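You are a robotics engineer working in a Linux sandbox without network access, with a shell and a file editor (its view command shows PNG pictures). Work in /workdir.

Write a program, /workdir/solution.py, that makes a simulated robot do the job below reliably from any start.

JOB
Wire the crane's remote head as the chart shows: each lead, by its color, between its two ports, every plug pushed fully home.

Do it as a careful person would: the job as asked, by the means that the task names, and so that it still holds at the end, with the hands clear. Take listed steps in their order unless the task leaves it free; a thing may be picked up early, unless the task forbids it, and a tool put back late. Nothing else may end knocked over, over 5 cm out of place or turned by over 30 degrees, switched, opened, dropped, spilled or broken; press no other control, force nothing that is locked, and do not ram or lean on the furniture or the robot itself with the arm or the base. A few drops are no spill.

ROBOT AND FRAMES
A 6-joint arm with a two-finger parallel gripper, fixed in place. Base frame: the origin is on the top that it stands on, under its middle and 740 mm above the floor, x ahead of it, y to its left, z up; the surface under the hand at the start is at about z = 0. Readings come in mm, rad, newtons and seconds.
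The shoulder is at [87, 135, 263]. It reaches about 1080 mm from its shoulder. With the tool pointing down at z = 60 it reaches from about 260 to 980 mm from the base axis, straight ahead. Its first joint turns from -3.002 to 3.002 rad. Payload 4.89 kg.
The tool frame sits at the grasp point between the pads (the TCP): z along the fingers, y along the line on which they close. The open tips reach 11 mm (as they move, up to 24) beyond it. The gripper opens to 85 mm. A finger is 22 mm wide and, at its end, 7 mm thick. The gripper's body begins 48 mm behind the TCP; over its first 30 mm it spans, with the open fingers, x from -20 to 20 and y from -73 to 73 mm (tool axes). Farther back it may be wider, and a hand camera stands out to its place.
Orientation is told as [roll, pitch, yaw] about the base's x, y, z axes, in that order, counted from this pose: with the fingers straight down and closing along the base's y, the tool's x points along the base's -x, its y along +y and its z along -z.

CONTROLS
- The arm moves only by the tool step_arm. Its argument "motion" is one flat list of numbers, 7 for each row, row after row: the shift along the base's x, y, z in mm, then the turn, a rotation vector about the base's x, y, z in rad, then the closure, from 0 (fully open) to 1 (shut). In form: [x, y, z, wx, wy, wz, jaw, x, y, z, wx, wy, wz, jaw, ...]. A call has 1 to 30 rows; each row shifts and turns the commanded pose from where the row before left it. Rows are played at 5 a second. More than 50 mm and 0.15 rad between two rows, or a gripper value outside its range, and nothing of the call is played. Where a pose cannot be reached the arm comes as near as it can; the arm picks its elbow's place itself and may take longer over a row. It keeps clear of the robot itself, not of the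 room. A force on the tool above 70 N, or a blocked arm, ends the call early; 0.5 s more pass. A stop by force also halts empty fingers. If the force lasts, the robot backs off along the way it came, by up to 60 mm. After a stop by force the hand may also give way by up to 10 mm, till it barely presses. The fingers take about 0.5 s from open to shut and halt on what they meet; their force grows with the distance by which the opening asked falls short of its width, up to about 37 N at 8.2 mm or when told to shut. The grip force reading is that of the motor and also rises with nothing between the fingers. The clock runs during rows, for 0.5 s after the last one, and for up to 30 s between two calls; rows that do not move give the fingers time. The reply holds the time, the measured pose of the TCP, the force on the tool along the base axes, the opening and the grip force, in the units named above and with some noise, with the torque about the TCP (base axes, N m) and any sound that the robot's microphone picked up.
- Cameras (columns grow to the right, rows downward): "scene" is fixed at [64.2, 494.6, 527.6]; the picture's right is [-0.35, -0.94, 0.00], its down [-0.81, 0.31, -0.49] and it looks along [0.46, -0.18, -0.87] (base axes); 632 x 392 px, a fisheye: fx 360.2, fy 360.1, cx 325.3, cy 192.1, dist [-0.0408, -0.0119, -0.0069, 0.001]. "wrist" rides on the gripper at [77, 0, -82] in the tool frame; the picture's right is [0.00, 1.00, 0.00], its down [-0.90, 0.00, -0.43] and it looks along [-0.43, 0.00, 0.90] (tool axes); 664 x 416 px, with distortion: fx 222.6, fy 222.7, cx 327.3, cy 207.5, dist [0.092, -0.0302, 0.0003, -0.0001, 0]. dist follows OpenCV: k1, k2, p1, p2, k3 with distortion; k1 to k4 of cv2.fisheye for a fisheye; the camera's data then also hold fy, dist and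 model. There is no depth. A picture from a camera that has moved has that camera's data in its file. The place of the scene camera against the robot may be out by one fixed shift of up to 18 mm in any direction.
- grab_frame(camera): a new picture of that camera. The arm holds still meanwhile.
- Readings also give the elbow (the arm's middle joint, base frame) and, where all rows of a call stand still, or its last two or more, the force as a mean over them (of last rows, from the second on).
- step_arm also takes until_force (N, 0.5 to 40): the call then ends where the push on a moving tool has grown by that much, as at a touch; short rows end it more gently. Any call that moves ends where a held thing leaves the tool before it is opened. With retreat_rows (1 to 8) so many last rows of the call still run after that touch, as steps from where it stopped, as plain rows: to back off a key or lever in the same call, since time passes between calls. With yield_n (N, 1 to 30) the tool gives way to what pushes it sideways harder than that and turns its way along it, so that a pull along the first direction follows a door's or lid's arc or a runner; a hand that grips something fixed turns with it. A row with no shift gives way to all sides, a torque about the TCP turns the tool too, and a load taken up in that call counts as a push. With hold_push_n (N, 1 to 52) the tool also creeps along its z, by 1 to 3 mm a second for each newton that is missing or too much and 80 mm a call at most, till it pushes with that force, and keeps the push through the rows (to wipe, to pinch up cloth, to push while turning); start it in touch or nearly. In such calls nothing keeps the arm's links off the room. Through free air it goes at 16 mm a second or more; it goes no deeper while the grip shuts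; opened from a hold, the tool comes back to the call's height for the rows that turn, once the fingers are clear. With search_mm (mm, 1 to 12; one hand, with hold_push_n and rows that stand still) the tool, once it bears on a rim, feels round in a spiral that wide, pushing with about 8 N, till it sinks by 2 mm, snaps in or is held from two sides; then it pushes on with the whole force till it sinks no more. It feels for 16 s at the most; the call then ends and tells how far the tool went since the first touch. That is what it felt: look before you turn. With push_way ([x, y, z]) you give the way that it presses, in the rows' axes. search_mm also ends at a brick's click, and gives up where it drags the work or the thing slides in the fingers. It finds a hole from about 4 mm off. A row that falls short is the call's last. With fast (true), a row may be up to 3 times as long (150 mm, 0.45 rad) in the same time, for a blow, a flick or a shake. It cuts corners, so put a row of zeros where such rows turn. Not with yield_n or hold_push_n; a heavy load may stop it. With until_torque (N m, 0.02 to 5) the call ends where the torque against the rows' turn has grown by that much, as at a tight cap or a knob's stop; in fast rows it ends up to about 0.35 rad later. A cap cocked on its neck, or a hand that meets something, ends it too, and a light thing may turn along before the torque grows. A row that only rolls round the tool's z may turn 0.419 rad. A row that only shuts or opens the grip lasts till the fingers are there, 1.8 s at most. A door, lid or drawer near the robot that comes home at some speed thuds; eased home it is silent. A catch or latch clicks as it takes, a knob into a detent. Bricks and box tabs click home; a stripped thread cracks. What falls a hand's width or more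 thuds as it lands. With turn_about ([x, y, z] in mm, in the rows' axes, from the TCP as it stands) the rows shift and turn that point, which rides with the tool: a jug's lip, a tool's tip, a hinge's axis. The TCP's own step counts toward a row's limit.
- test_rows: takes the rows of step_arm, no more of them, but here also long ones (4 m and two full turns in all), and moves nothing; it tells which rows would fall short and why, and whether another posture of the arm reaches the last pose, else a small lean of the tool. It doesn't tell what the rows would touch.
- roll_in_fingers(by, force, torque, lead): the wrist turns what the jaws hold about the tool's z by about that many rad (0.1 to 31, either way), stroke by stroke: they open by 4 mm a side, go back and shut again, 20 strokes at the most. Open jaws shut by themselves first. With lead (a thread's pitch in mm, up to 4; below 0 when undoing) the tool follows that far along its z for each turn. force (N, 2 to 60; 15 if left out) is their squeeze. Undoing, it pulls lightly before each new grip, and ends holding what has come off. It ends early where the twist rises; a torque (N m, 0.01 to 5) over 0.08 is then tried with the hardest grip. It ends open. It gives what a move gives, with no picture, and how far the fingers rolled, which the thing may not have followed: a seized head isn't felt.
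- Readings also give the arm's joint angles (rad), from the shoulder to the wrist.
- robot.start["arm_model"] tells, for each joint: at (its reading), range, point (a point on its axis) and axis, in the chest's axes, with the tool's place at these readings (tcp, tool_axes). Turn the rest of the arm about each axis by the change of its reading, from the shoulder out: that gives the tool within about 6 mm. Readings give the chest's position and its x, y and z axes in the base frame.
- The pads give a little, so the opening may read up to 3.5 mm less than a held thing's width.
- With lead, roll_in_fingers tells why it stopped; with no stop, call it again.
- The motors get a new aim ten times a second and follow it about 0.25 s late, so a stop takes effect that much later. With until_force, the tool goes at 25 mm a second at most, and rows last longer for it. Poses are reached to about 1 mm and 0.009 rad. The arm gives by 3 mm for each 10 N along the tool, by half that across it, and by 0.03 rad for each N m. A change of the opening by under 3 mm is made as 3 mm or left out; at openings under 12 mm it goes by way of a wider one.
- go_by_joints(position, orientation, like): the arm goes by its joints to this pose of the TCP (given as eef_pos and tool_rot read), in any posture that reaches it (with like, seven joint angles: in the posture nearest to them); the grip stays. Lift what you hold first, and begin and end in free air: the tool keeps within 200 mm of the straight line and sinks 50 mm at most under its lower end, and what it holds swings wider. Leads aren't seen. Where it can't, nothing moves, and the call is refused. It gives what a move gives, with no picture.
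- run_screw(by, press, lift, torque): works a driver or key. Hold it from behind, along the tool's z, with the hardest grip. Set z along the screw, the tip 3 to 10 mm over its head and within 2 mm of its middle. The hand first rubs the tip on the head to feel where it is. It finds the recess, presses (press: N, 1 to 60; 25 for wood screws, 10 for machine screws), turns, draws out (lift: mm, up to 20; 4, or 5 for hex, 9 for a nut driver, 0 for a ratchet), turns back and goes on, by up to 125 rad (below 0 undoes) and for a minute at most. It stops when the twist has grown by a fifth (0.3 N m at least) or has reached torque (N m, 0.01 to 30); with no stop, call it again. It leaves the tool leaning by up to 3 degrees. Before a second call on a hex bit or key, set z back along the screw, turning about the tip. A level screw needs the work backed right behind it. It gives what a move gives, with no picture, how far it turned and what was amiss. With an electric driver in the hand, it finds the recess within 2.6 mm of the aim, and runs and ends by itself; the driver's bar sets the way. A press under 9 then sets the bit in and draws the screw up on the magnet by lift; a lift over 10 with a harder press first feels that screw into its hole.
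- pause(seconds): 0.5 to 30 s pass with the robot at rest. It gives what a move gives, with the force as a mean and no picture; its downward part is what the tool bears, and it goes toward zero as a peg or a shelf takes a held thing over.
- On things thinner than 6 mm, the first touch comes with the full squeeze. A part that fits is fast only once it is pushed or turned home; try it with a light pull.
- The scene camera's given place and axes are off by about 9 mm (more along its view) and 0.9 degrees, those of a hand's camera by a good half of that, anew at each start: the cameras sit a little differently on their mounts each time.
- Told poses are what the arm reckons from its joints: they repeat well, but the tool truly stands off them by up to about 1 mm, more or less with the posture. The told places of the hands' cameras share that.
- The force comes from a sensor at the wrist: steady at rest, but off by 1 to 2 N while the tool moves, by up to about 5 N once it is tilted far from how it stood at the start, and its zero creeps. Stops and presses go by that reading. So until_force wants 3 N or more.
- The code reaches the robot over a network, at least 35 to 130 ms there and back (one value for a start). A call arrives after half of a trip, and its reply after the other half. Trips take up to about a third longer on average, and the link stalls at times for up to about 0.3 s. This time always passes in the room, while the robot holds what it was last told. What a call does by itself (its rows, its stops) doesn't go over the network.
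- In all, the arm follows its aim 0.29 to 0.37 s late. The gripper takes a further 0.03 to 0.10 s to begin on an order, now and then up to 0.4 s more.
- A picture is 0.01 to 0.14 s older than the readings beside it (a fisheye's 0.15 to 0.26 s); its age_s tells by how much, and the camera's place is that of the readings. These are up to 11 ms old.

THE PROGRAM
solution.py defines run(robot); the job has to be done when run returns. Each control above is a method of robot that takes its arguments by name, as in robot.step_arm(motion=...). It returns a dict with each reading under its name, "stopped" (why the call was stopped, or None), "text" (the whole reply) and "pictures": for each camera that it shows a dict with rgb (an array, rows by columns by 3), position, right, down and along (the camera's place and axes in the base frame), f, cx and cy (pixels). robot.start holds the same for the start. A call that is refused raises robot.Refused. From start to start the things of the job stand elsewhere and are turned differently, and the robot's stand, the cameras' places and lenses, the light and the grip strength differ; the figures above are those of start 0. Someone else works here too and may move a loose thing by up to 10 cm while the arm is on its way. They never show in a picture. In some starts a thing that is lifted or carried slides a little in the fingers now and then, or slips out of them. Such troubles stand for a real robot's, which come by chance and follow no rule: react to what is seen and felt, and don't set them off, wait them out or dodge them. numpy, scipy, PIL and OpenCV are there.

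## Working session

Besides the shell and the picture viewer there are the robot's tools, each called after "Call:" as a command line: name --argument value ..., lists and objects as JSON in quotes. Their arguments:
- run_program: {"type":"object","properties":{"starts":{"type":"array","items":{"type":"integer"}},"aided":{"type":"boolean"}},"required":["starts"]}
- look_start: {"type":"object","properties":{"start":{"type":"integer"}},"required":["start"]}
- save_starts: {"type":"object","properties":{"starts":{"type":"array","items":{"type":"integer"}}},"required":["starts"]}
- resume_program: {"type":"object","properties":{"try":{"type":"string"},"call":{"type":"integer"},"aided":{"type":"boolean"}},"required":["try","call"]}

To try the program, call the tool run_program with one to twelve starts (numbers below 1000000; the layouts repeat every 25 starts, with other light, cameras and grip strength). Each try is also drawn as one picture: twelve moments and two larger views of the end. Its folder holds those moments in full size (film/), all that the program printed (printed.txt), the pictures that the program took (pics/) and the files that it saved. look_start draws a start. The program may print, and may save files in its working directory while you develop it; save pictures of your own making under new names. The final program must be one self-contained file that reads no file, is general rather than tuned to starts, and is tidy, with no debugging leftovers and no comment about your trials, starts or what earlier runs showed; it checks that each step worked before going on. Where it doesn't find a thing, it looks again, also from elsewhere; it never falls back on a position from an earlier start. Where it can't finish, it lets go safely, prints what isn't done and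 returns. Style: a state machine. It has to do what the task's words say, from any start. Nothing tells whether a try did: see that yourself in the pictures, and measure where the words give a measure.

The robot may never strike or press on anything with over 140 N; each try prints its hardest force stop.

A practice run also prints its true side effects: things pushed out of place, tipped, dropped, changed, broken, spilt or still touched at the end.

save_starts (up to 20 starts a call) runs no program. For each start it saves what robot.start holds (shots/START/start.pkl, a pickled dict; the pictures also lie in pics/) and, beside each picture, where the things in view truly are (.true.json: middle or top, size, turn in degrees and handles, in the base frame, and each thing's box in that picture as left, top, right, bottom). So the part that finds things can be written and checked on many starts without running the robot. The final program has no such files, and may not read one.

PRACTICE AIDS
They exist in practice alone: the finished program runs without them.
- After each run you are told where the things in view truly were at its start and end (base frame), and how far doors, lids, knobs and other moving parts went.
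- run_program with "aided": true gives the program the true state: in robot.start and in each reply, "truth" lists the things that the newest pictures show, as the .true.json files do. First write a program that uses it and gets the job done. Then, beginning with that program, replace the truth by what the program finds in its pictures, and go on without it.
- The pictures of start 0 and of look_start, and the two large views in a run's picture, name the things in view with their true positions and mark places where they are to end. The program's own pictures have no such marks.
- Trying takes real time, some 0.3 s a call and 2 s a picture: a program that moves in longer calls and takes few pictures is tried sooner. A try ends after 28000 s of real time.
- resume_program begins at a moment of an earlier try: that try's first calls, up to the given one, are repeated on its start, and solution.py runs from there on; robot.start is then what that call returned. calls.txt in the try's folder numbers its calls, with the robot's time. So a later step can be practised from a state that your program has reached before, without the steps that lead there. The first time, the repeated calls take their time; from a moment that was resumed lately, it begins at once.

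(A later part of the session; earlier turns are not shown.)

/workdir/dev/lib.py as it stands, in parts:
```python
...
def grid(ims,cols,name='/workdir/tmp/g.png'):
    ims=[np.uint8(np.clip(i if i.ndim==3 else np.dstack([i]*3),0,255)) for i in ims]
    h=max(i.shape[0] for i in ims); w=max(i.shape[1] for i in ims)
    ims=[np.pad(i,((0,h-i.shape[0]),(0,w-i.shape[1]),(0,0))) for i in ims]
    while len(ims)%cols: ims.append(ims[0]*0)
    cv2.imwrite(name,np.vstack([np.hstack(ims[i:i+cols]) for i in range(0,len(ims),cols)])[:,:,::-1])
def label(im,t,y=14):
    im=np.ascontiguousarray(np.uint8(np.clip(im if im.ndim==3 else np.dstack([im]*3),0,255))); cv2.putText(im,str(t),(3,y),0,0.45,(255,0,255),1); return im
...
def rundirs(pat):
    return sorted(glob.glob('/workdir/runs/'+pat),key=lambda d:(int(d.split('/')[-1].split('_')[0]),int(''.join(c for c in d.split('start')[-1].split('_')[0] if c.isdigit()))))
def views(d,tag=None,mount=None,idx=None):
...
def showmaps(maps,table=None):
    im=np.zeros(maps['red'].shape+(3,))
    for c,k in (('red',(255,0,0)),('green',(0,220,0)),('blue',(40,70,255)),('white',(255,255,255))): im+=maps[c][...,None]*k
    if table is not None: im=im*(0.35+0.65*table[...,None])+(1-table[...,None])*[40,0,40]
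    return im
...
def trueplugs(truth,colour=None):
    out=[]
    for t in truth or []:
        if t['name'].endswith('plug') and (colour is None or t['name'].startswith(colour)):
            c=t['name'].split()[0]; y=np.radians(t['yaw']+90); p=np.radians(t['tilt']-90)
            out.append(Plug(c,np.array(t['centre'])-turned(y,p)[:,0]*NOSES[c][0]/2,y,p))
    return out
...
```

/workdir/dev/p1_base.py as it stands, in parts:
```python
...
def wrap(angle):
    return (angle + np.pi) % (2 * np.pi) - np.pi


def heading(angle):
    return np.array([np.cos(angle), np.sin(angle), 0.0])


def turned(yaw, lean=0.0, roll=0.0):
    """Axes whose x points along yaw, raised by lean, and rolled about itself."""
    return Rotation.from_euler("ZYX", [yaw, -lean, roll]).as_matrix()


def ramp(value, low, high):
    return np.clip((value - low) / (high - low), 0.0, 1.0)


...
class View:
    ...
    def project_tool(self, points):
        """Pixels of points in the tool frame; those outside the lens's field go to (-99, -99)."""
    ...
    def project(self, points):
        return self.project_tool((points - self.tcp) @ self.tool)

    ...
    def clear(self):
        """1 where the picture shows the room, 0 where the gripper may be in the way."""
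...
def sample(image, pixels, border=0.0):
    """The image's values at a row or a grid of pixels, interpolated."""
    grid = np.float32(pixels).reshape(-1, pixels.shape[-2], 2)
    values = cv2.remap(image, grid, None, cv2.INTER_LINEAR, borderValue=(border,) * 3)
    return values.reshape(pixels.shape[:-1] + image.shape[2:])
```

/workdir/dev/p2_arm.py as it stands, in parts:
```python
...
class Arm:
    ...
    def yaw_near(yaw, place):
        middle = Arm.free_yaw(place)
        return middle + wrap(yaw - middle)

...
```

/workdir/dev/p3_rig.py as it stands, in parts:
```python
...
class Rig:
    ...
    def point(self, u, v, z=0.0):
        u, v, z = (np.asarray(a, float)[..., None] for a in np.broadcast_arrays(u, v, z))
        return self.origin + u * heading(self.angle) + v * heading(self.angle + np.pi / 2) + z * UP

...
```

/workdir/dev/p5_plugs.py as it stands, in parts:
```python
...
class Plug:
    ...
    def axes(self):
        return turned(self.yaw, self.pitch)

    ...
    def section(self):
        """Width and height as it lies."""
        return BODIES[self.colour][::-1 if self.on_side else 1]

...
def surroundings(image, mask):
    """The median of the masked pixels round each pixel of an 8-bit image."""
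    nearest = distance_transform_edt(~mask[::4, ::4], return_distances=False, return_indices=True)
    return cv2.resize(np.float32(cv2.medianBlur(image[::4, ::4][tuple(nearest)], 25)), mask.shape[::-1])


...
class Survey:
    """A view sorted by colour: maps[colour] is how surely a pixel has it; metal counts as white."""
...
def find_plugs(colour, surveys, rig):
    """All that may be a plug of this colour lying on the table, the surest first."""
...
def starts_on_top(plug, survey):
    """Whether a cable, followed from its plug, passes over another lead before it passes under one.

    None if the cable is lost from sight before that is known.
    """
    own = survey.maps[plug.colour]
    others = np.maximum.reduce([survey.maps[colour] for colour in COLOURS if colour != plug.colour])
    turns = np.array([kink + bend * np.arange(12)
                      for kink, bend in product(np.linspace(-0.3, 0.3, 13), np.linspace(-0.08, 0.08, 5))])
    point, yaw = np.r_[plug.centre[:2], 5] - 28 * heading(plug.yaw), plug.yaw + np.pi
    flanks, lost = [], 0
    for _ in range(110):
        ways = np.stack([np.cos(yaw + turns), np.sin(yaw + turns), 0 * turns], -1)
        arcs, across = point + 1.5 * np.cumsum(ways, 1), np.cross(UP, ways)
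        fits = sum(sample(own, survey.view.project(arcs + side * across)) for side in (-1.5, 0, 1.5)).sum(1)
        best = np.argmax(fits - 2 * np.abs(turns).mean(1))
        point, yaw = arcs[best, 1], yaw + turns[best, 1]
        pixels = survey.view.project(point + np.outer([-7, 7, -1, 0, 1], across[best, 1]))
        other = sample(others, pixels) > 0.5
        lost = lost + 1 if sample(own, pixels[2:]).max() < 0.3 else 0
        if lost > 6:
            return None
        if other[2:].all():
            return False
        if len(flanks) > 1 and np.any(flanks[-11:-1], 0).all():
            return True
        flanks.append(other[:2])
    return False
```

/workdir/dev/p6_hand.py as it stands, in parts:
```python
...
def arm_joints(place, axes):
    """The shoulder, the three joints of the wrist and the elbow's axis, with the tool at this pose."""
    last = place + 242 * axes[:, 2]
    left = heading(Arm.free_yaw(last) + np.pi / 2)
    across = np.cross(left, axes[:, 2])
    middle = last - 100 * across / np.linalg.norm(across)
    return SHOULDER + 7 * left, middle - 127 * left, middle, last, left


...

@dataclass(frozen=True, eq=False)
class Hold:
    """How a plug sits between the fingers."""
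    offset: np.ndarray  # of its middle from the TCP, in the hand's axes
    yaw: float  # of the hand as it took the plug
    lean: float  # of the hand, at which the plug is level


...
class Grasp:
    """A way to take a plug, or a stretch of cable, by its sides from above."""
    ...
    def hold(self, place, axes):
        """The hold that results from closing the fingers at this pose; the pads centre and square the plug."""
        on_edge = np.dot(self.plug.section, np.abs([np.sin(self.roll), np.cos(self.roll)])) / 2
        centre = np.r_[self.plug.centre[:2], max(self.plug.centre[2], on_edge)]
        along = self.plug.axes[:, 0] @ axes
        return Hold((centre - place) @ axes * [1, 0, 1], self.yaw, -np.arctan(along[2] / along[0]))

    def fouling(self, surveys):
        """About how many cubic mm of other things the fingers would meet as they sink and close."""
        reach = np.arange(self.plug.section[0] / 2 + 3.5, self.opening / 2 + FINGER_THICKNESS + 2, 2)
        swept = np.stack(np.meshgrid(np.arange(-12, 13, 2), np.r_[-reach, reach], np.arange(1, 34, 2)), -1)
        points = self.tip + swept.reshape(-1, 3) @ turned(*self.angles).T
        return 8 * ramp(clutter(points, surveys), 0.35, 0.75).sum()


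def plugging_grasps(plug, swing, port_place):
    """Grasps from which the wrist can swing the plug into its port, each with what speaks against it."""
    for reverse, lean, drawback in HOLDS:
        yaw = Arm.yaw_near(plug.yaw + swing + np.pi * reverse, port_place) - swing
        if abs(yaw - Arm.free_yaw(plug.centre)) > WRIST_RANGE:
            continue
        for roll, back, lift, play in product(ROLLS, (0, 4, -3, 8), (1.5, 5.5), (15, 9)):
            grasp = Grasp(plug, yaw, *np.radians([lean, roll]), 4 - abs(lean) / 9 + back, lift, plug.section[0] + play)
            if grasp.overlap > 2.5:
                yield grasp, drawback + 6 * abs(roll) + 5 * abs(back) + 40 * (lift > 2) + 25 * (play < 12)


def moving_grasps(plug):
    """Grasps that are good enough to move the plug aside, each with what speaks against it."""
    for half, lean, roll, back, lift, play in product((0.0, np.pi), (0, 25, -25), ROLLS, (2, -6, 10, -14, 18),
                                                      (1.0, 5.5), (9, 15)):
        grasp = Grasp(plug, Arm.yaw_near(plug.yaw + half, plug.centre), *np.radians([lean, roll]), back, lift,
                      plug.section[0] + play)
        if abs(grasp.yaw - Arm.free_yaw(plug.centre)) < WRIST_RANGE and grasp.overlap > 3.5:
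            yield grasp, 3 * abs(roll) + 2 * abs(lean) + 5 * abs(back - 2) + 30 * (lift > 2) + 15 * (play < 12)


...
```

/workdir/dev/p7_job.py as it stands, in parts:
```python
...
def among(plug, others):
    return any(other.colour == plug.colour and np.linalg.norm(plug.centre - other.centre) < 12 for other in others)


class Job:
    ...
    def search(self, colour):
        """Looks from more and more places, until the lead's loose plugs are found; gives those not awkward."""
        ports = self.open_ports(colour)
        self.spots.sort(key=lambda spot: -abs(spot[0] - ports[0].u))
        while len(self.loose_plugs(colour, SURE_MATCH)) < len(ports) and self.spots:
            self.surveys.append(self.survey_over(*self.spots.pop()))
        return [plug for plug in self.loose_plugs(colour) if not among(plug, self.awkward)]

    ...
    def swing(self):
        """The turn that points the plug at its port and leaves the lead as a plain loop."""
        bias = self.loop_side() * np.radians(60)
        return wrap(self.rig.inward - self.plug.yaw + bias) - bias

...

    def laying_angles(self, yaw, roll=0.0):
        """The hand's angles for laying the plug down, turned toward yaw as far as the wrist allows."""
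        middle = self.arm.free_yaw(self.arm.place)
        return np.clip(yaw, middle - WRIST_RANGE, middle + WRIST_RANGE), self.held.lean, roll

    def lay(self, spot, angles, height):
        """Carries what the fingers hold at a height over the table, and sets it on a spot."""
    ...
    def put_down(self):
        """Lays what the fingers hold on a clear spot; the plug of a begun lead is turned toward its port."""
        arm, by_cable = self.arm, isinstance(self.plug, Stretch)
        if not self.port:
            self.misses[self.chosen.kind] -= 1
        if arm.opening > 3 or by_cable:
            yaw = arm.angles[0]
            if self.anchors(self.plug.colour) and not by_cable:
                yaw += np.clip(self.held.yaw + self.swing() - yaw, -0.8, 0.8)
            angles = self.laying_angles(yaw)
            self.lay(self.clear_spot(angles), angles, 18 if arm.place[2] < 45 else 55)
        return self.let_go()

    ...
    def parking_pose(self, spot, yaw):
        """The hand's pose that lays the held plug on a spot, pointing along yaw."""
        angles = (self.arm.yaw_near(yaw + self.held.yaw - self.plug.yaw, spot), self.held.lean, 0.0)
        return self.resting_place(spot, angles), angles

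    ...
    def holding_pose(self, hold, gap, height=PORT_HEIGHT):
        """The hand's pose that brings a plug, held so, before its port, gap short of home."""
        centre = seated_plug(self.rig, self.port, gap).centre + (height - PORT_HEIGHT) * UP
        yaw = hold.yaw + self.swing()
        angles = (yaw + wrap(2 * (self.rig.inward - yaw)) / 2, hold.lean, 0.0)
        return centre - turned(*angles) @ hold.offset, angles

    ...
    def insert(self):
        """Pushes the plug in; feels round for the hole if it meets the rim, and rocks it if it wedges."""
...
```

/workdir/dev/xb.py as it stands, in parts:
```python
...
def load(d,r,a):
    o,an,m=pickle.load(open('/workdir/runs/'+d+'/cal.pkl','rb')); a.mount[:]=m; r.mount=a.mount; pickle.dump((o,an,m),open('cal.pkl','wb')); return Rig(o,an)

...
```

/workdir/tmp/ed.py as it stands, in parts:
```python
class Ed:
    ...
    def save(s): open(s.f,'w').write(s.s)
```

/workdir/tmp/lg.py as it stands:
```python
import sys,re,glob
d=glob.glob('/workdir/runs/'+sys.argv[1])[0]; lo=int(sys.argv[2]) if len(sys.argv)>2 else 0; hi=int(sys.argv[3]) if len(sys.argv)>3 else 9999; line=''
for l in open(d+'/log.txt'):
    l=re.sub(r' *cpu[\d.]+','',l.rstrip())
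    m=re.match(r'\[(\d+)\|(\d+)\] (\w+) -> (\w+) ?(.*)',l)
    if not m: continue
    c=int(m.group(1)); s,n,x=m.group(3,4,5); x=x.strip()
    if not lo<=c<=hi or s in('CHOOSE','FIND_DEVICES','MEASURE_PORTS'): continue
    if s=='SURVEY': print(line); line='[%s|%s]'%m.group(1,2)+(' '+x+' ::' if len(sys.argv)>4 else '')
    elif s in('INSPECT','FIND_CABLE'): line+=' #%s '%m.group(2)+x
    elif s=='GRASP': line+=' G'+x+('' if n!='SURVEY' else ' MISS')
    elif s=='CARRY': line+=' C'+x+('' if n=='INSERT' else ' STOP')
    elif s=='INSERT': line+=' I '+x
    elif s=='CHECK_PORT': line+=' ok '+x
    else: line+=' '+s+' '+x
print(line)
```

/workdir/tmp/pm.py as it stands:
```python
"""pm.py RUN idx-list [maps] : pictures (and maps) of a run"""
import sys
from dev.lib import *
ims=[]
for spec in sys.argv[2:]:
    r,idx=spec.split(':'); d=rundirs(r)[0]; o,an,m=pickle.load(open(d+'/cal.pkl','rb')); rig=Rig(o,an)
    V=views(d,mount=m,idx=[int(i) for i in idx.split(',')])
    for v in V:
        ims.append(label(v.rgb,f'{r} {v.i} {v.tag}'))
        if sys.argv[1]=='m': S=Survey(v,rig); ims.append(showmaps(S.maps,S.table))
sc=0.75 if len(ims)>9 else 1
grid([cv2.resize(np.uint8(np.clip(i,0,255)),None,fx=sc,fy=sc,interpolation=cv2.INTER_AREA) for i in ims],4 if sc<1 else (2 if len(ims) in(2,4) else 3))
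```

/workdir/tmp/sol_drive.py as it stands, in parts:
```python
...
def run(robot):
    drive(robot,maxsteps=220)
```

```bash
cd /workdir && cat > tmp/st.py <<'E'
import sys,re,glob,subprocess
from collections import defaultdict,Counter
R=defaultdict(Counter); E=defaultdict(list)
for d in sorted(sum([glob.glob('/workdir/runs/'+p) for p in sys.argv[1:]],[])):
    t=subprocess.run(['python','/workdir/tmp/lg.py',d.split('/')[-1]],capture_output=True,text=True).stdout
    for l in t.split('\n'):
        m=re.search(r'#\d+ ([RGBW])\([^#]*>-?\d+ (?:HIGH )?\{(F?L-?\d+)( r-?\d+)? b(-?\d+)( hi)? [^#]*$',l)
        if not m or 'TIP' in l or 'MISS' in l: continue
        out='bad' if ' C' not in l else 'stop' if 'STOP' in l else 'noins' if 'PUT_DOWN' in l else 'rock' if re.search(r' r-?\d+\.\d',l) else 'srch' if 'srch' in l else 'ok'
        roll=abs(int(m.group(3)[2:])) if m.group(3) else 0
        R[m.group(1),roll][out]+=1
        if not roll: R['all',m.group(2),m.group(5) or ''][out]+=1
        e=re.search(r'\((-?\d+\.\d),(-?\d+\.\d),(-?\d+\.\d)\) p',l)
        if e and roll: E[m.group(1),m.group(2),m.group(3)].append('%s,%s %s'%(e.group(2),e.group(3),out))
for k in sorted(R,key=str): print(k,dict(R[k]))
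for k in sorted(E): print(k,E[k])
E
python tmp/st.py '03[3-9]*' '04*'
```

```text
('B', 0) {'ok': 105, 'rock': 5, 'bad': 1, 'noins': 1, 'stop': 1}
('B', 13) {'srch': 1, 'rock': 4}
('B', 19) {'bad': 1, 'rock': 1}
('B', 7) {'srch': 3, 'stop': 1, 'ok': 1}
('G', 0) {'ok': 104, 'stop': 2, 'noins': 1, 'rock': 3}
('G', 13) {'rock': 2, 'ok': 1, 'srch': 1, 'stop': 1}
('G', 7) {'srch': 6, 'rock': 1, 'stop': 1, 'ok': 3}
('R', 0) {'ok': 96, 'srch': 1, 'noins': 1, 'bad': 1, 'rock': 3}
('R', 13) {'ok': 7}
('R', 19) {'ok': 4}
('R', 7) {'ok': 9, 'rock': 1, 'noins': 2}
('W', 0) {'ok': 111, 'noins': 6, 'rock': 5, 'stop': 2, 'bad': 3, 'srch': 3}
('W', 13) {'noins': 8, 'srch': 2, 'bad': 1}
('W', 7) {'noins': 6, 'srch': 3, 'ok': 2, 'stop': 1}
('all', 'FL-18', ' hi') {'ok': 2}
('all', 'FL-18', '') {'ok': 33, 'bad': 1, 'rock': 3}
('all', 'FL-33', ' hi') {'ok': 7, 'bad': 1, 'noins': 1}
('all', 'FL-33', '') {'ok': 140, 'rock': 7, 'srch': 1, 'stop': 3, 'noins': 1}
('all', 'FL0', '') {'ok': 7}
('all', 'L0', ' hi') {'ok': 6}
('all', 'L0', '') {'ok': 190, 'noins': 5, 'stop': 2, 'bad': 3, 'rock': 5, 'srch': 2}
('all', 'L20', ' hi') {'ok': 5, 'srch': 1}
('all', 'L20', '') {'ok': 26, 'rock': 1, 'noins': 2}
('B', 'FL-33', ' r13') ['1.1,-1.1 srch']
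('B', 'FL-33', ' r19') ['3.0,-2.0 rock']
('B', 'L0', ' r-13') ['0.6,-1.3 rock']
('B', 'L0', ' r-7') ['0.3,-0.4 srch']
('B', 'L0', ' r13') ['-0.3,-1.7 rock']
('B', 'L20', ' r-13') ['1.3,-1.5 rock', '1.3,-1.7 rock']
('B', 'L20', ' r-7') ['1.3,-1.3 srch']
('G', 'FL-33', ' r13') ['0.0,-2.4 rock', '-0.0,-1.2 ok']
('G', 'FL-33', ' r7') ['-0.0,-0.8 ok']
('G', 'FL0', ' r-13') ['-0.1,-1.5 rock']
('G', 'FL0', ' r-7') ['0.2,-0.9 srch', '0.3,0.7 rock', '0.0,0.0 srch', '-0.2,-0.9 srch', '0.1,-0.4 srch', '-0.6,-0.4 srch', '-0.3,-0.2 srch']
('R', 'FL-18', ' r-13') ['-1.4,-1.5 ok', '-1.9,-1.0 ok']
('R', 'FL-18', ' r-7') ['-0.4,-1.0 ok', '-0.4,-0.7 ok', '-0.9,-0.4 ok', '-0.7,-0.6 ok']
('R', 'FL-18', ' r7') ['-0.1,-0.9 rock', '-0.1,-1.2 noins']
('R', 'FL-33', ' r-13') ['-0.5,-0.6 ok', '0.0,-0.2 ok', '-0.7,-0.5 ok']
('R', 'FL-33', ' r-7') ['0.1,0.4 ok', '-1.5,-0.5 ok']
('R', 'FL0', ' r-13') ['0.4,1.0 ok']
('R', 'FL0', ' r-19') ['-1.5,-1.6 ok', '-0.8,-2.1 ok', '-0.9,-1.4 ok']
('R', 'FL0', ' r-7') ['-0.3,0.1 ok', '-0.7,-0.6 ok']
('W', 'FL-18', ' r13') ['0.5,-2.7 noins']
('W', 'FL-33', ' r-13') ['-1.8,-2.0 noins']
('W', 'FL-33', ' r-7') ['-1.7,-1.4 noins']
('W', 'FL-33', ' r13') ['3.1,-2.0 noins']
('W', 'FL-33', ' r7') ['0.2,-0.3 ok']
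('W', 'L0', ' r-13') ['0.6,-1.8 srch', '0.6,-1.7 noins']
('W', 'L0', ' r-7') ['1.1,-0.9 noins', '0.0,-0.7 noins', '-0.0,-0.8 noins']
('W', 'L0', ' r13') ['-0.3,-1.8 srch']
('W', 'L0', ' r7') ['0.1,-1.1 srch']
('W', 'L20', ' r-13') ['1.4,-2.2 noins', '1.4,-2.3 noins', '2.2,-2.1 noins', '0.6,-1.2 noins']
('W', 'L20', ' r-7') ['0.5,0.2 ok', '1.0,-0.8 noins']
```

```bash
cd /workdir && cat > tmp/c9.py <<'E'
import sys; sys.path.insert(0,'/workdir')
from dev.lib import *
ims=[]
for r,i0 in [('043_start200',39),('043_start216',39),('043_start206',40),('043_start212',39),('043_start218',39),('043_start223',39),('043_start206',68),('043_start209',58)]:
    d=rundirs(r)[0]; o,an,m=pickle.load(open(d+'/cal.pkl','rb')); meta=pickle.load(open(d+'/meta.pkl','rb'))
    i=next(k for k in range(i0,len(meta)) if meta[k]['tag']=='CARRY')
    v=views(d,mount=m,idx=[i])[0]; c=v.project_tool(np.array([0,0,18.]))
    x,y=int(c[0]),int(c[1]); im=cv2.resize(v.rgb[y-65:y+65,x-65:x+65],None,fx=3,fy=3,interpolation=cv2.INTER_CUBIC)
    ims.append(label(im,r))
grid(ims,4)
E
python tmp/c9.py
```

```text
(no output)
```

View /workdir/tmp/g.png

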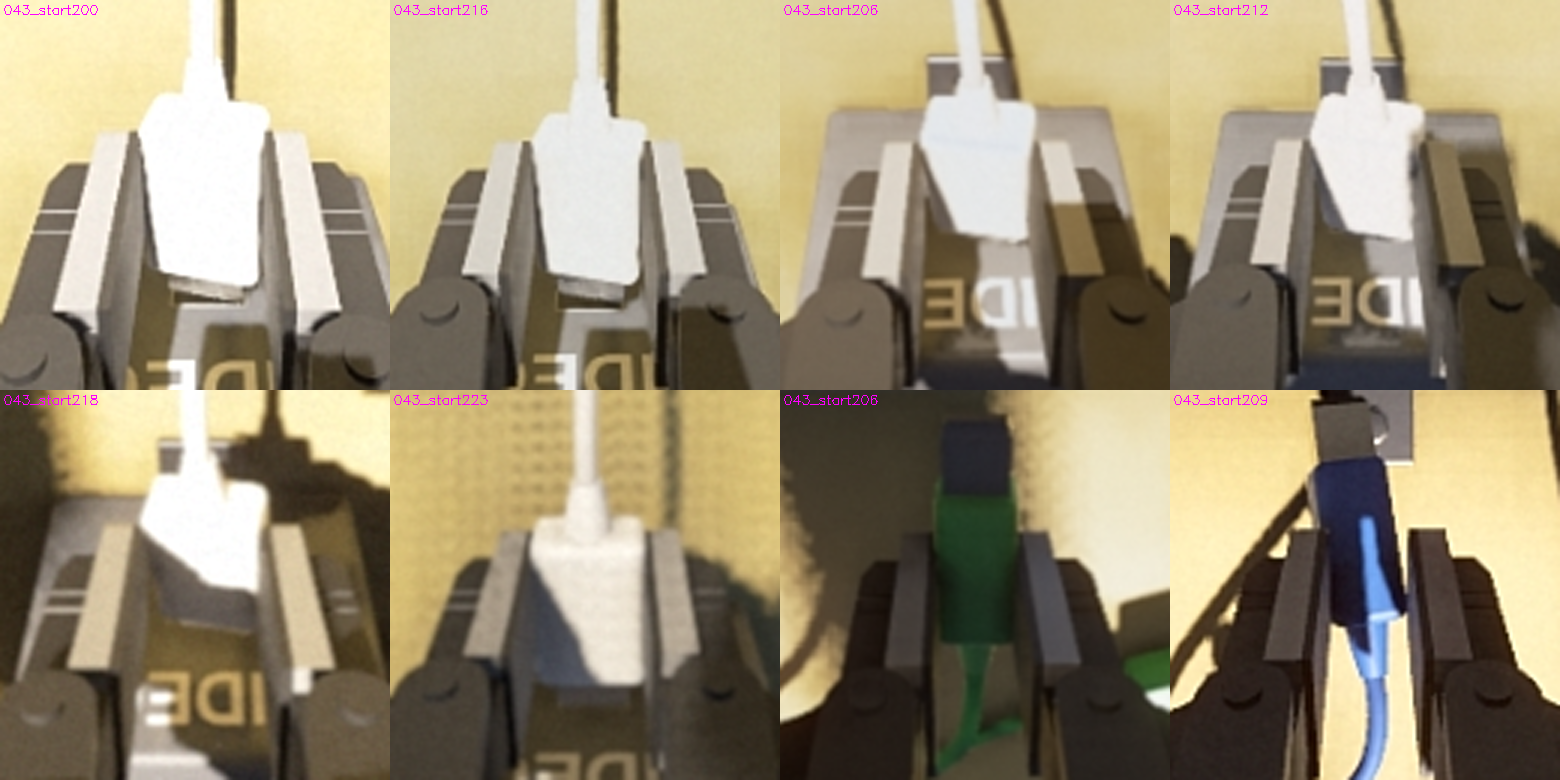

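```bash
cd /workdir && cp -r dev old/dev043 && cat > tmp/e1.py <<'E'
from tmp.ed import Ed
e=Ed('dev/p6_hand.py')
e.rep('    """How a plug sits between the fingers."""','\n\n@dataclass(frozen=True, eq=False)\nclass Grasp','''    """How a plug sits between the fingers, and the hand's angles at which it is level and points as it lay."""
    offset: np.ndarray  # of its middle from the TCP, in the hand's axes
    yaw: float
    lean: float
    roll: float
''')
e.rep('        """The hold that results from closing','    def fouling','''        """The hold that results from closing the fingers at this pose; the pads centre the plug but don't roll it."""
        level = turned(self.plug.yaw) @ self.plug.axes.T @ turned(*self.angles)
        yaw, dip, roll = Rotation.from_matrix(level).as_euler("ZYX")
        return Hold((self.plug.centre - place) @ axes * [1, 0, 1], self.yaw + wrap(yaw - self.yaw), -dip, roll)

''')
e.sub('''def plugging_grasps(plug, swing, port_place):''','''def across(yaw, lean, roll):
    """The angles of a hand, leaning and rolled by so many degrees, whose fingers close square to yaw."""
    lean, roll = np.radians([lean, roll])
    return yaw - np.arctan(np.sin(lean) * np.tan(roll)), lean, roll


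def plugging_grasps(plug, swing, port_place):''')
e.sub("grasp = Grasp(plug, yaw, *np.radians([lean, roll]), 4 - abs(lean) / 9 + back, lift, plug.section[0] + play)","grasp = Grasp(plug, *across(yaw, lean, roll), 4 - abs(lean) / 9 + back, lift, plug.section[0] + play)")
e.sub('''        grasp = Grasp(plug, Arm.yaw_near(plug.yaw + half, plug.centre), *np.radians([lean, roll]), back, lift,
                      plug.section[0] + play)''','''        yaw = Arm.yaw_near(plug.yaw + half, plug.centre)
        grasp = Grasp(plug, *across(yaw, lean, roll), back, lift, plug.section[0] + play)''')
e.save()
e=Ed('dev/p5_plugs.py')
e.sub('arcs, across = point','arcs, aside = point'); e.sub('arcs + side * across','arcs + side * aside'); e.sub('across[best, 1]','aside[best, 1]')
e.save()
e=Ed('dev/p6_hand.py')
e.sub('''    across = np.cross(left, axes[:, 2])
    middle = last - 100 * across / np.linalg.norm(across)''','''    link = np.cross(left, axes[:, 2])
    middle = last - 100 * link / np.linalg.norm(link)''')
e.save()
e=Ed('dev/p7_job.py')
e.sub('''        yaw = hold.yaw + self.swing()
        angles = (yaw + wrap(2 * (self.rig.inward - yaw)) / 2, hold.lean, 0.0)
''','''        angles = (hold.yaw + self.swing(), hold.lean, hold.roll)
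''')
e.sub("def laying_angles(self, yaw, roll=0.0):","def laying_angles(self, yaw, roll):")
e.sub("angles = self.laying_angles(yaw)\n","angles = self.laying_angles(yaw, self.held.roll)\n")
e.sub("spot), self.held.lean, 0.0)","spot), self.held.lean, self.held.roll)")
e.save()
E
python -c "
import sys; sys.path.insert(0,'/workdir')
exec(open('tmp/e1.py').read())"; python tmp/lg.py 043_start202 100 400 | cut -c1-220;  python tmp/lg.py 043_start213 100 460 | cut -c1-220
sv(){ echo -n "$1:"; grep "SURVEY -> CHOOSE" runs/$1/log.txt | sed -E 's/^\[[0-9]+\|([0-9]+)\].*/\1/' | sed -n "$2p" | paste -sd,; }; python tmp/top.py $(sv 043_start202 3,8) $(sv 043_start213 3,11)
```

```text
 ok 
[111|35] #40 W(-262,91,7) h62 m0.90 >-275 HIGH {L0 b4 op36 sw-62 f0 c24} Gw21.3 Clane(-135,333)>(-275,90) (0.1,0.1,-0.0) p0 I -0.2:14 ok 
[156|46] #50 W(-160,352,7) h168 m0.85 >-390 {FL-33 b0 op36 sw192 f0 c25} Gw21.3 C(0.1,0.1,-0.0) p0 I 0.2:15 ok 
[195|56] #60 G(-113,147,7) h-111 m0.88 >0 {FL-33 b0 op30 sw111 f0 c56} Gw14.7 C(1.0,0.6,0.2) p0 I 1.3:12S ok 
[235|66] #69 G(-85,195,7) h-78 m0.88 >-155 {FL-33 b0 op30 sw78 f0 c89} Gw15.3 C(0.8,-0.1,0.6) p1 I 0.9:13 ok 
[273|75] #79 B(-297,164,7) h161 m0.80 >-60 HIGH {L0 b12 op24 sw-161 f176 c27} Gw15.3 Clane(-200,340)>(-60,98) STOP PUT_DOWN to(-217,163)
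[301|83] CHECK_ALL seated?-390 False m0.03(13,-7,0) true(42,33,-30)
[319|89] #92 W(-347,46,7) h-33 m0.77 ERR(1,2,-3) dy2 tp6 >-390 {L20 b-1 hi op36 sw33 f52 c3} Gw21.6 C(-2.0,0.2,3.4) p6 I 10.1:-0 8.1:0 7.0:3 6.9:12 srch3.2 -2.4:15 ok 
[361|98] #102 B(-250,213,7) h129 m0.84 >-60 HIGH {L20 r-7 b6 op30 sw-129 f60 c5} Gw15.6 Clane(-200,343)>(-60,100) (0.9,1.3,-1.3) p0 I 14.2:-0 12.7:3 11.5:5 11.2:13 srch6.2 0.7:12
 ok 
[111|35] #41 W(-129,237,7) h95 m0.91 >-275 HIGH {L0 b4 op36 sw-95 f0 c75} Gw21.2 Clane(-226,366)>(-275,90) (0.4,-0.1,0.2) p0 I -0.0:14 ok 
[158|47] #56 Wc(-238,140,10) h-42 >aside {L0 b0 op22 f40 c30} Gw3.2 PUT_DOWN to(-295,158)
[199|59] #63 W(-243,380,7) h170 m0.89 >-390 {FL-33 b0 op36 sw190 f0 c51} Gw21.2 C STOP PUT_DOWN to(-399,132)
[228|67] #70 Wc(-327,116,14) h6 >aside {L0 b0 op22 f25 c37} Gw0.0 PUT_DOWN to(-232,146)
[253|73] #76 W(-406,122,8) h-44 m0.91 p-6 ERR(-0,-1,1) dy-0 tp0 >-390 {L0 b4 op36 sw44 f0 c33} Gw21.2 C(1.3,0.2,-1.6) p6 I 1.2:12S ok 
[290|82] #86 G(-22,218,7) h-67 m0.88 >0 {FL-18 b2 op30 sw67 f0 c113} Gw14.8 C(0.7,0.0,0.7) p0 I 0.6:13 ok 
[332|92] #95 G(-54,267,9) h-106 m0.83 p-2 >-155 {FL-33 b0 op30 sw106 f0 c107} Gw15.2 C STOP PUT_DOWN to(-117,97)
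[358|99] #102 Gc(34,225,2) h45 >aside {L0 b0 op22 f0 c103} Gw3.6 PUT_DOWN to(-14,190)
[381|105] #108 G(-150,56,7) h-34 m0.88 >-155 {L0 b4 op30 sw34 f0 c8} Gw15.2 C(0.0,-0.0,0.7) p1 I 0.1:9S ok 
[423|114] #120 B(-217,89,7) h44 m0.86 >-215 {L0 b4 op30 sw-44 f0 c9} Gw14.8 C(0.6,-0.1,0.1) p0 I 1.0:12
```

View /workdir/tmp/g.png

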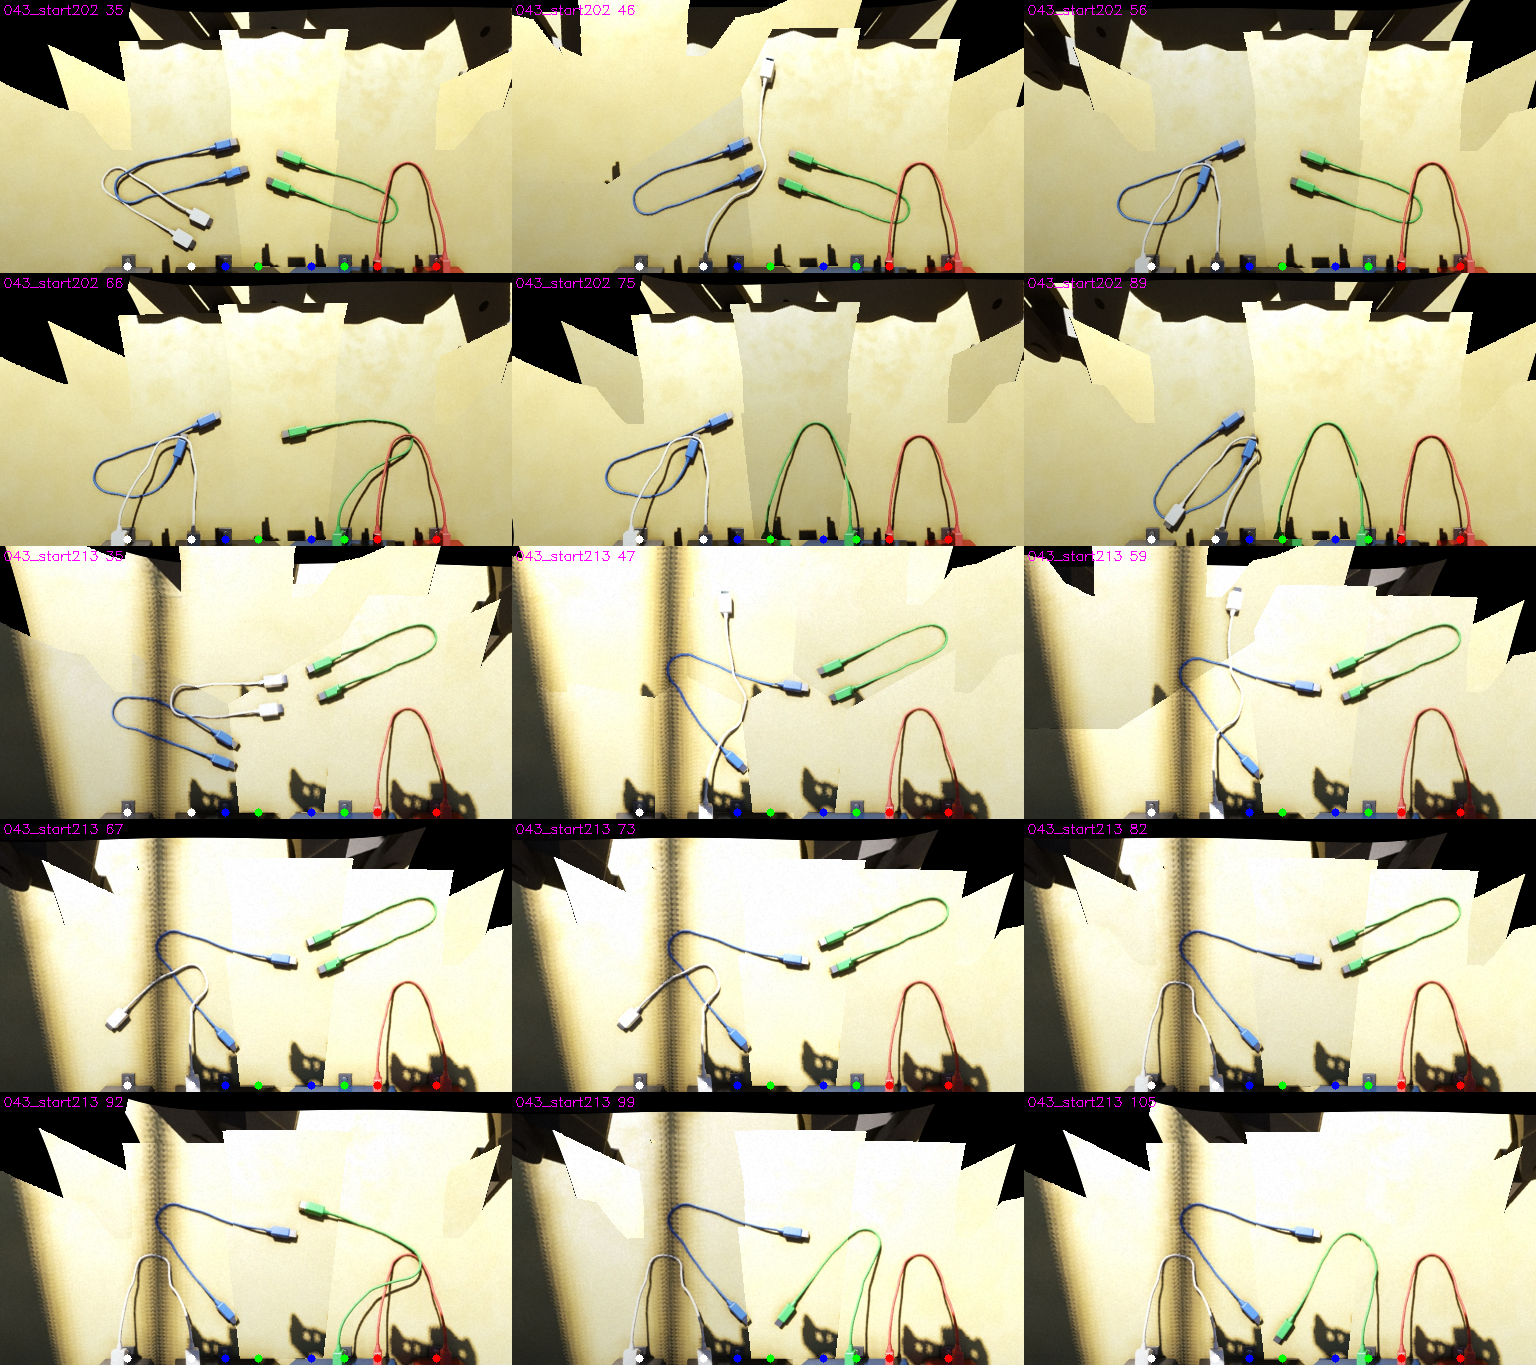

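```bash
cd /workdir && grep -E "^(21[4-9]|22[0-1]|34[5-9]|35[01]) " runs/043_start213/moves.txt | grep -E "CARRY|PUT" | cut -c1-250; echo; grep -h "CARRY\|PARK" runs/04[23]*/moves.txt | grep "stopped in" | cut -c1-230; sed -n '/^29[0-9] CARRY/p' runs/043_start202/moves.txt | cut -c1-200; python tmp/pm.py m 043_start213:50,51,52 043_start213:53,54,55
```

```text
134 PARK t 231.8 8 {'until_force': 6} [862.7, -169.8, 31.6] [0.0, -0.003, -0.789] F [-0.4, 0.4, 1.3] w 14.8 29.0 q7 0.415 stopped in row 8: the force on the tool changed by as much as was asked; the commanded pos []
296 CARRY t 472.8 17 {'until_force': 6.0} [339.1, 382.1, 122.2] [-0.002, 0.011, 1.239] F [-1.2, -3.9, -1.8] w 15.3 25.9 q7 -0.583 stopped in row 3: the force on the tool changed by as much as was asked; the commanded pos []
223 CARRY t 393.7 27 {'until_force': 6.0} [381.8, -326.7, 88.2] [0.005, 0.574, -0.642] F [0.6, -2.6, -0.5] w 21.2 23.7 q7 -0.297 stopped in row 22: the force on the tool changed by as much as was asked; the commanded po []
353 CARRY t 593.6 16 {'until_force': 6.0} [350.2, -546.4, 86.3] [0.003, 0.607, -0.213] F [2.5, -2.9, 0.2] w 15.2 24.0 q7 -0.812 stopped in row 14: the force on the tool changed by as much as was asked; the commanded po []
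295 CARRY t 470.2 6 {} [338.2, 382.7, 86.4] [0.0, 0.0, 1.243] F [-0.5, 0.4, -0.3] w 15.3 25.5 q7 -0.586  []
296 CARRY t 472.8 17 {'until_force': 6.0} [339.1, 382.1, 122.2] [-0.002, 0.011, 1.239] F [-1.2, -3.9, -1.8] w 15.3 25.9 q7 -0.583 stopped in row 3: the force on the tool changed by as much as was aske
```

View /workdir/tmp/g.png

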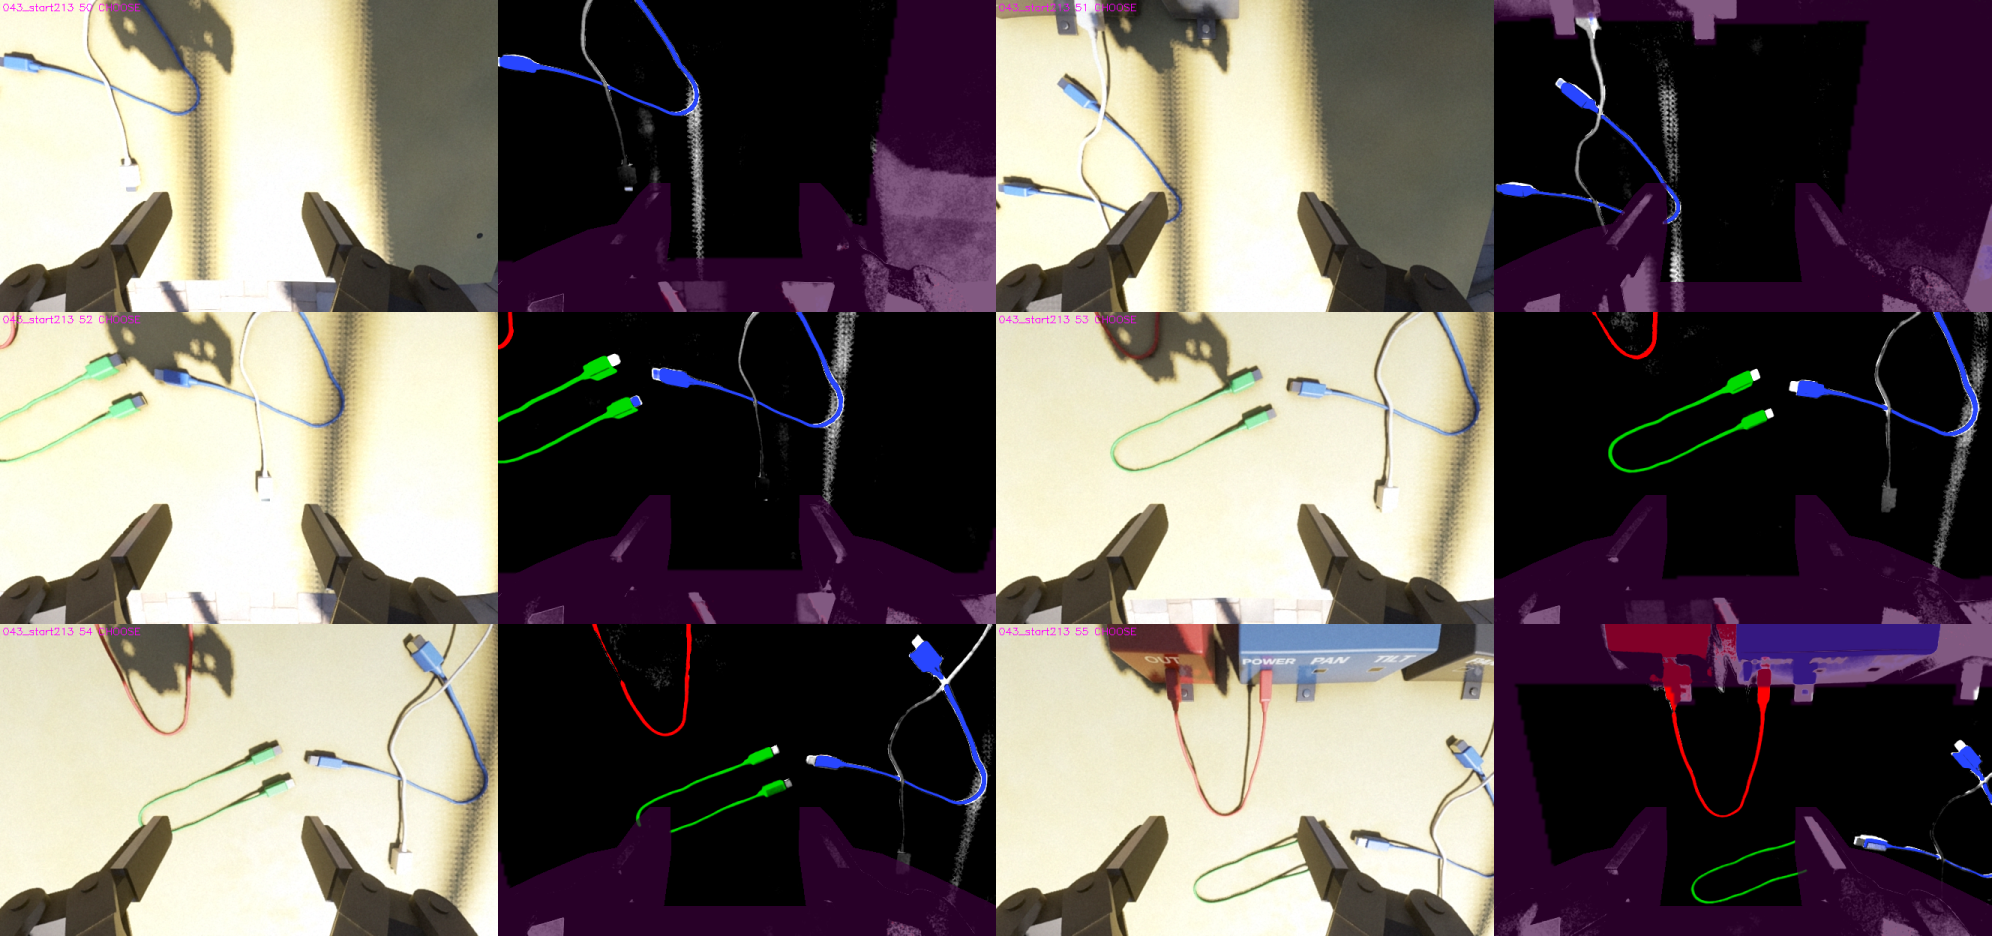

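```bash
cd /workdir && cat > tmp/c9.py <<'E'
import sys,re,subprocess; sys.path.insert(0,'/workdir')
from dev.lib import *
d=rundirs('043_start213')[0]; o,an,m=pickle.load(open(d+'/cal.pkl','rb')); rig=Rig(o,an)
for v in views(d,mount=m,idx=range(47,56)):
    c=rig.point(-243,380,10); p=v.project(c[None])
    if not(0<p[0,0]<664 and 0<p[0,1]<416): continue
    ring=v.project(c+np.array([35*heading(t) for t in np.arange(12)*.52]))
    R=sample(np.float32(v.rgb),ring)
    print(v.i,sample(np.float32(cv2.blur(v.rgb,(5,5))),p)[0].round(),np.median(R,0).round(),R[:,2].round())
B={}
for d in sorted(glob.glob('/workdir/runs/03[3-9]*')+glob.glob('/workdir/runs/04*')):
    t=subprocess.run(['python','/workdir/tmp/lg.py',d.split('/')[-1]],capture_output=True,text=True).stdout
    for l in t.split('\n'):
        m=re.search(r'#\d+ ([RGBW])\([^#]*>-?\d+ (?:HIGH )?\{[^}]* f(\d+) c[^#]*$',l)
        if not m or 'TIP' in l: continue
        out='miss' if 'MISS' in l else 'bad' if ' C' not in l else 'stop' if 'STOP' in l else 'noins' if 'PUT_DOWN' in l else 'ok'
        B.setdefault(int(m.group(2))//40*40,Counter())[out]+=1
for k in sorted(B): print(k,dict(B[k]))
E
python tmp/c9.py; cat tmp/sv.py
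```

```text
47 [254. 254. 254.] [253. 254. 254.] [255. 255. 253. 253. 253. 253. 186.  84. 255. 255. 255. 254.]
48 [139. 130. 114.] [181. 175. 159.] [246. 250.  52.  56.  32.  32.  61.  75. 250. 255. 254. 244.]
49 [70. 62. 55.] [73. 66. 56.] [ 56.  55.  52. 229. 234. 243. 242.  53.  58.  26.  15.  19.]
50 [254. 253. 253.] [255. 254. 241.] [250. 182. 238. 243. 239. 235. 172. 237. 242. 248. 248. 251.]
51 [62. 52. 26.] [59. 55. 47.] [ 17. 248. 245. 236. 112.   7.  29.  47.  47.  47.  44.  42.]
52 [254. 254. 254.] [255. 255. 248.] [251. 255. 242. 240. 243. 248. 234. 170. 248. 252. 254. 255.]
53 [254. 254. 254.] [253. 250. 227.] [237. 232. 228. 220. 215. 225. 222.  51. 226. 237. 239. 238.]
54 [255. 254. 254.] [253. 249. 233.] [244. 238. 227. 227. 229. 234. 229.  53. 232. 239. 244. 239.]
55 [73. 69. 63.] [59. 53. 47.] [ 0.  0. 49. 64. 60. 64. 59. 45. 55. 23.  0.  0.]
0 {'ok': 422, 'miss': 14, 'noins': 19, 'bad': 3, 'stop': 7}
40 {'ok': 53, 'noins': 2, 'bad': 3, 'miss': 3}
80 {'noins': 2, 'ok': 7, 'bad': 1}
120 {'noins': 2, 'ok': 3, 'stop': 1}
160 {'ok': 3, 'stop': 1}
import sys,time; sys.path.insert(0,'/workdir')
from dev.lib import *
for d in [d for d in rundirs(sys.argv[1]) if os.path.exists(d+'/cal.pkl') and not d.endswith('037_start135')]:
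    o,an,m=pickle.load(open(d+'/cal.pkl','rb')); rig=Rig(o,an); n=int(d.split('start')[-1])
    V=views(d,mount=m,tag='SURVEY')[:3]; S=[Survey(v,rig) for v in V]
    print(n,'sat%.2f'%np.mean([((v.rgb[...,2]>235)*s.table).sum()/s.table.sum() for v,s in zip(V,S)]),[v.i for v in V][0],' '.join(c[0]+':'+','.join('%.2f'%p.match+('(%.0f,%.0f)'%tuple(rig.local(p.centre)[:2]) if c=='white' else '') for p in find_plugs(c,S,rig)[:4]) for c in COLOURS))
```

```bash
cd /workdir && cat > tmp/gl.py <<'E'
import sys; sys.path.insert(0,'/workdir')
from dev.lib import *
import dev.lib as L
from multiprocessing import Pool
old=Survey.paleness
def make(low):
    def new(self,green,blue,vivid):
        d=old(self,green,blue,vivid); room=1-((blue+4)/(green+4)-d)
        return d/np.clip(np.maximum(room/0.2,ramp(green,250,235)),low,1)
    return new
def work(d):
    o,an,m=pickle.load(open(d+'/cal.pkl','rb')); rig=Rig(o,an); out=[]
    for v in views(d,mount=m):
        if v.tag not in('SURVEY','CHOOSE','INSPECT') or not v.truth: continue
        for q in trueplugs(v.truth,'white'):
            if q.centre[2]>15: continue
            ring=v.project(q.centre+np.array([35*heading(t) for t in np.arange(12)*.52]))
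            if sample(v.clear(),ring).min()<1: continue
            b=np.median(sample(np.float32(v.rgb),ring)[:,2])
            if b<212: continue
            r=[]
            for low in(1,.5,.35,.25):
                Survey.paleness=make(low); S=Survey(v,rig); f=find_plugs('white',[S],rig); T=trueplugs(v.truth,'white')
                r.append((max([p.match for p in f if np.linalg.norm(p.centre-q.centre)<8]+[0]),sum(p.match>.5 and not among(p,T) for p in f),(S.maps['white']*S.table>.5).mean()))
            out.append((b,r))
    return out[:14]
D=[d for d in rundirs('03[3-9]*')+rundirs('04*') if os.path.exists(d+'/cal.pkl') and not d.endswith('037_start135')]
R=sum(Pool(8).map(work,D),[])
for lo,hi in((212,225),(225,235),(235,243),(243,250),(250,256)):
    A=np.array([r for b,r in R if lo<=b<hi])
    if len(A): print(lo,len(A),'found',(A[:,:,0]>.6).mean(0).round(2),'match',A[:,:,0].mean(0).round(2),'false',A[:,:,1].sum(0),'area',(100*A[:,:,2].mean(0)).round(2))
E
nproc; OMP_NUM_THREADS=1 timeout 560 python tmp/gl.py
```

```text
2
212 87 found [0.86 0.95 0.94 0.94] match [0.72 0.79 0.78 0.78] false [ 18.  94. 181. 223.] area [1.36 1.73 2.07 2.33]
225 39 found [0.44 0.92 0.92 0.92] match [0.36 0.76 0.76 0.76] false [  3.  35.  92. 136.] area [0.81 1.42 1.92 2.56]
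235 13 found [0.   0.46 0.85 0.85] match [0.   0.36 0.66 0.66] false [ 4. 23. 36. 53.] area [0.58 1.18 1.89 2.62]
243 5 found [0.  0.  0.2 0.4] match [0.   0.   0.16 0.31] false [ 2. 10. 15. 29.] area [0.51 0.91 1.83 3.02]
250 2 found [0. 0. 0. 0.] match [0. 0. 0. 0.] false [ 0.  2.  4. 12.] area [0.42 0.53 1.01 2.32]
```

```bash
cd /workdir && python - <<'E'
s=open('tmp/gl.py').read()
a=s.index('def make'); b=s.index('def work')
s=s[:a]+'''def make(k):
    def new(self,green,blue,vivid):
        d=old(self,green,blue,vivid)
        if k is None: return d
        tb=surroundings(self.view.rgb[...,2],self.table>0.9); room=np.maximum(254-tb,1)
        return np.maximum(d,0.2*ramp((blue-tb)/room,*k[:2])*ramp(room,*k[2:]))
    return new
'''+s[b:]
s=s.replace('for low in(1,.5,.35,.25):','for low in(None,(.45,.85,5,10),(.6,.9,6,14),(.7,.95,8,16)):').replace('Pool(8)','Pool(2)').replace('p.match>.5 and','p.match>.6 and').replace('out[:14]','out[:8]').replace('if b<212','if b<220')
open('tmp/gl.py','w').write(s)
E
OMP_NUM_THREADS=1 timeout 570 python tmp/gl.py
```

```text
212 24 found [0.79 1.   1.   0.96] match [0.62 0.77 0.76 0.73] false [ 0. 28.  8.  1.] area [1.16 1.95 1.53 1.35]
225 29 found [0.48 0.9  0.93 0.93] match [0.4  0.72 0.74 0.73] false [ 1. 72. 25. 17.] area [0.84 2.3  1.63 1.34]
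235 10 found [0.  0.9 1.  0.8] match [0.   0.66 0.69 0.55] false [ 3. 31. 16. 10.] area [0.64 2.74 1.91 1.44]
243 3 found [0. 0. 0. 0.] match [0. 0. 0. 0.] false [1. 9. 2. 0.] area [0.44 3.88 2.27 1.51]
250 2 found [0. 0. 0. 0.] match [0. 0. 0. 0.] false [0. 7. 4. 3.] area [0.42 2.24 1.34 1.03]
```

```bash
cd /workdir && python - <<'E'
s=open('tmp/gl.py').read()
a=s.index('def work')
s=s[:a]+'''
def work(d):
    o,an,m=pickle.load(open(d+'/cal.pkl','rb')); rig=Rig(o,an); out=[]; n=0
    for v in views(d,mount=m):
        if v.tag not in('SURVEY','CHOOSE','INSPECT') or not v.truth or (v.rgb[...,2]>225).mean()<.2: continue
        n+=1
        if n>10: break
        Survey.paleness=make((.7,.95,8,16)); S=Survey(v,rig); T=trueplugs(v.truth,'white')
        for p in find_plugs('white',[S],rig):
            if p.match>.6 and not among(p,T):
                x,y=np.int32(np.clip(v.project(p.centre),50,[614,366]))
                out.append(label(np.hstack([cv2.resize(np.float32(i[y-50:y+50,x-50:x+50]),None,fx=1.5,fy=1.5) for i in(v.rgb,showmaps(S.maps,S.table))]),'%s %d %.2f'%(d[-8:],v.i,p.match)))
    return out[:5]
D=[d for d in rundirs('03[3-9]*')+rundirs('04*') if os.path.exists(d+'/cal.pkl') and not d.endswith('037_start135')]
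R=sum(Pool(2).map(work,D),[]); print(len(R)); grid(R[:25],5)
'''
open('tmp/gl2.py','w').write(s)
E
OMP_NUM_THREADS=1 timeout 570 python tmp/gl2.py
```

```text
34
```

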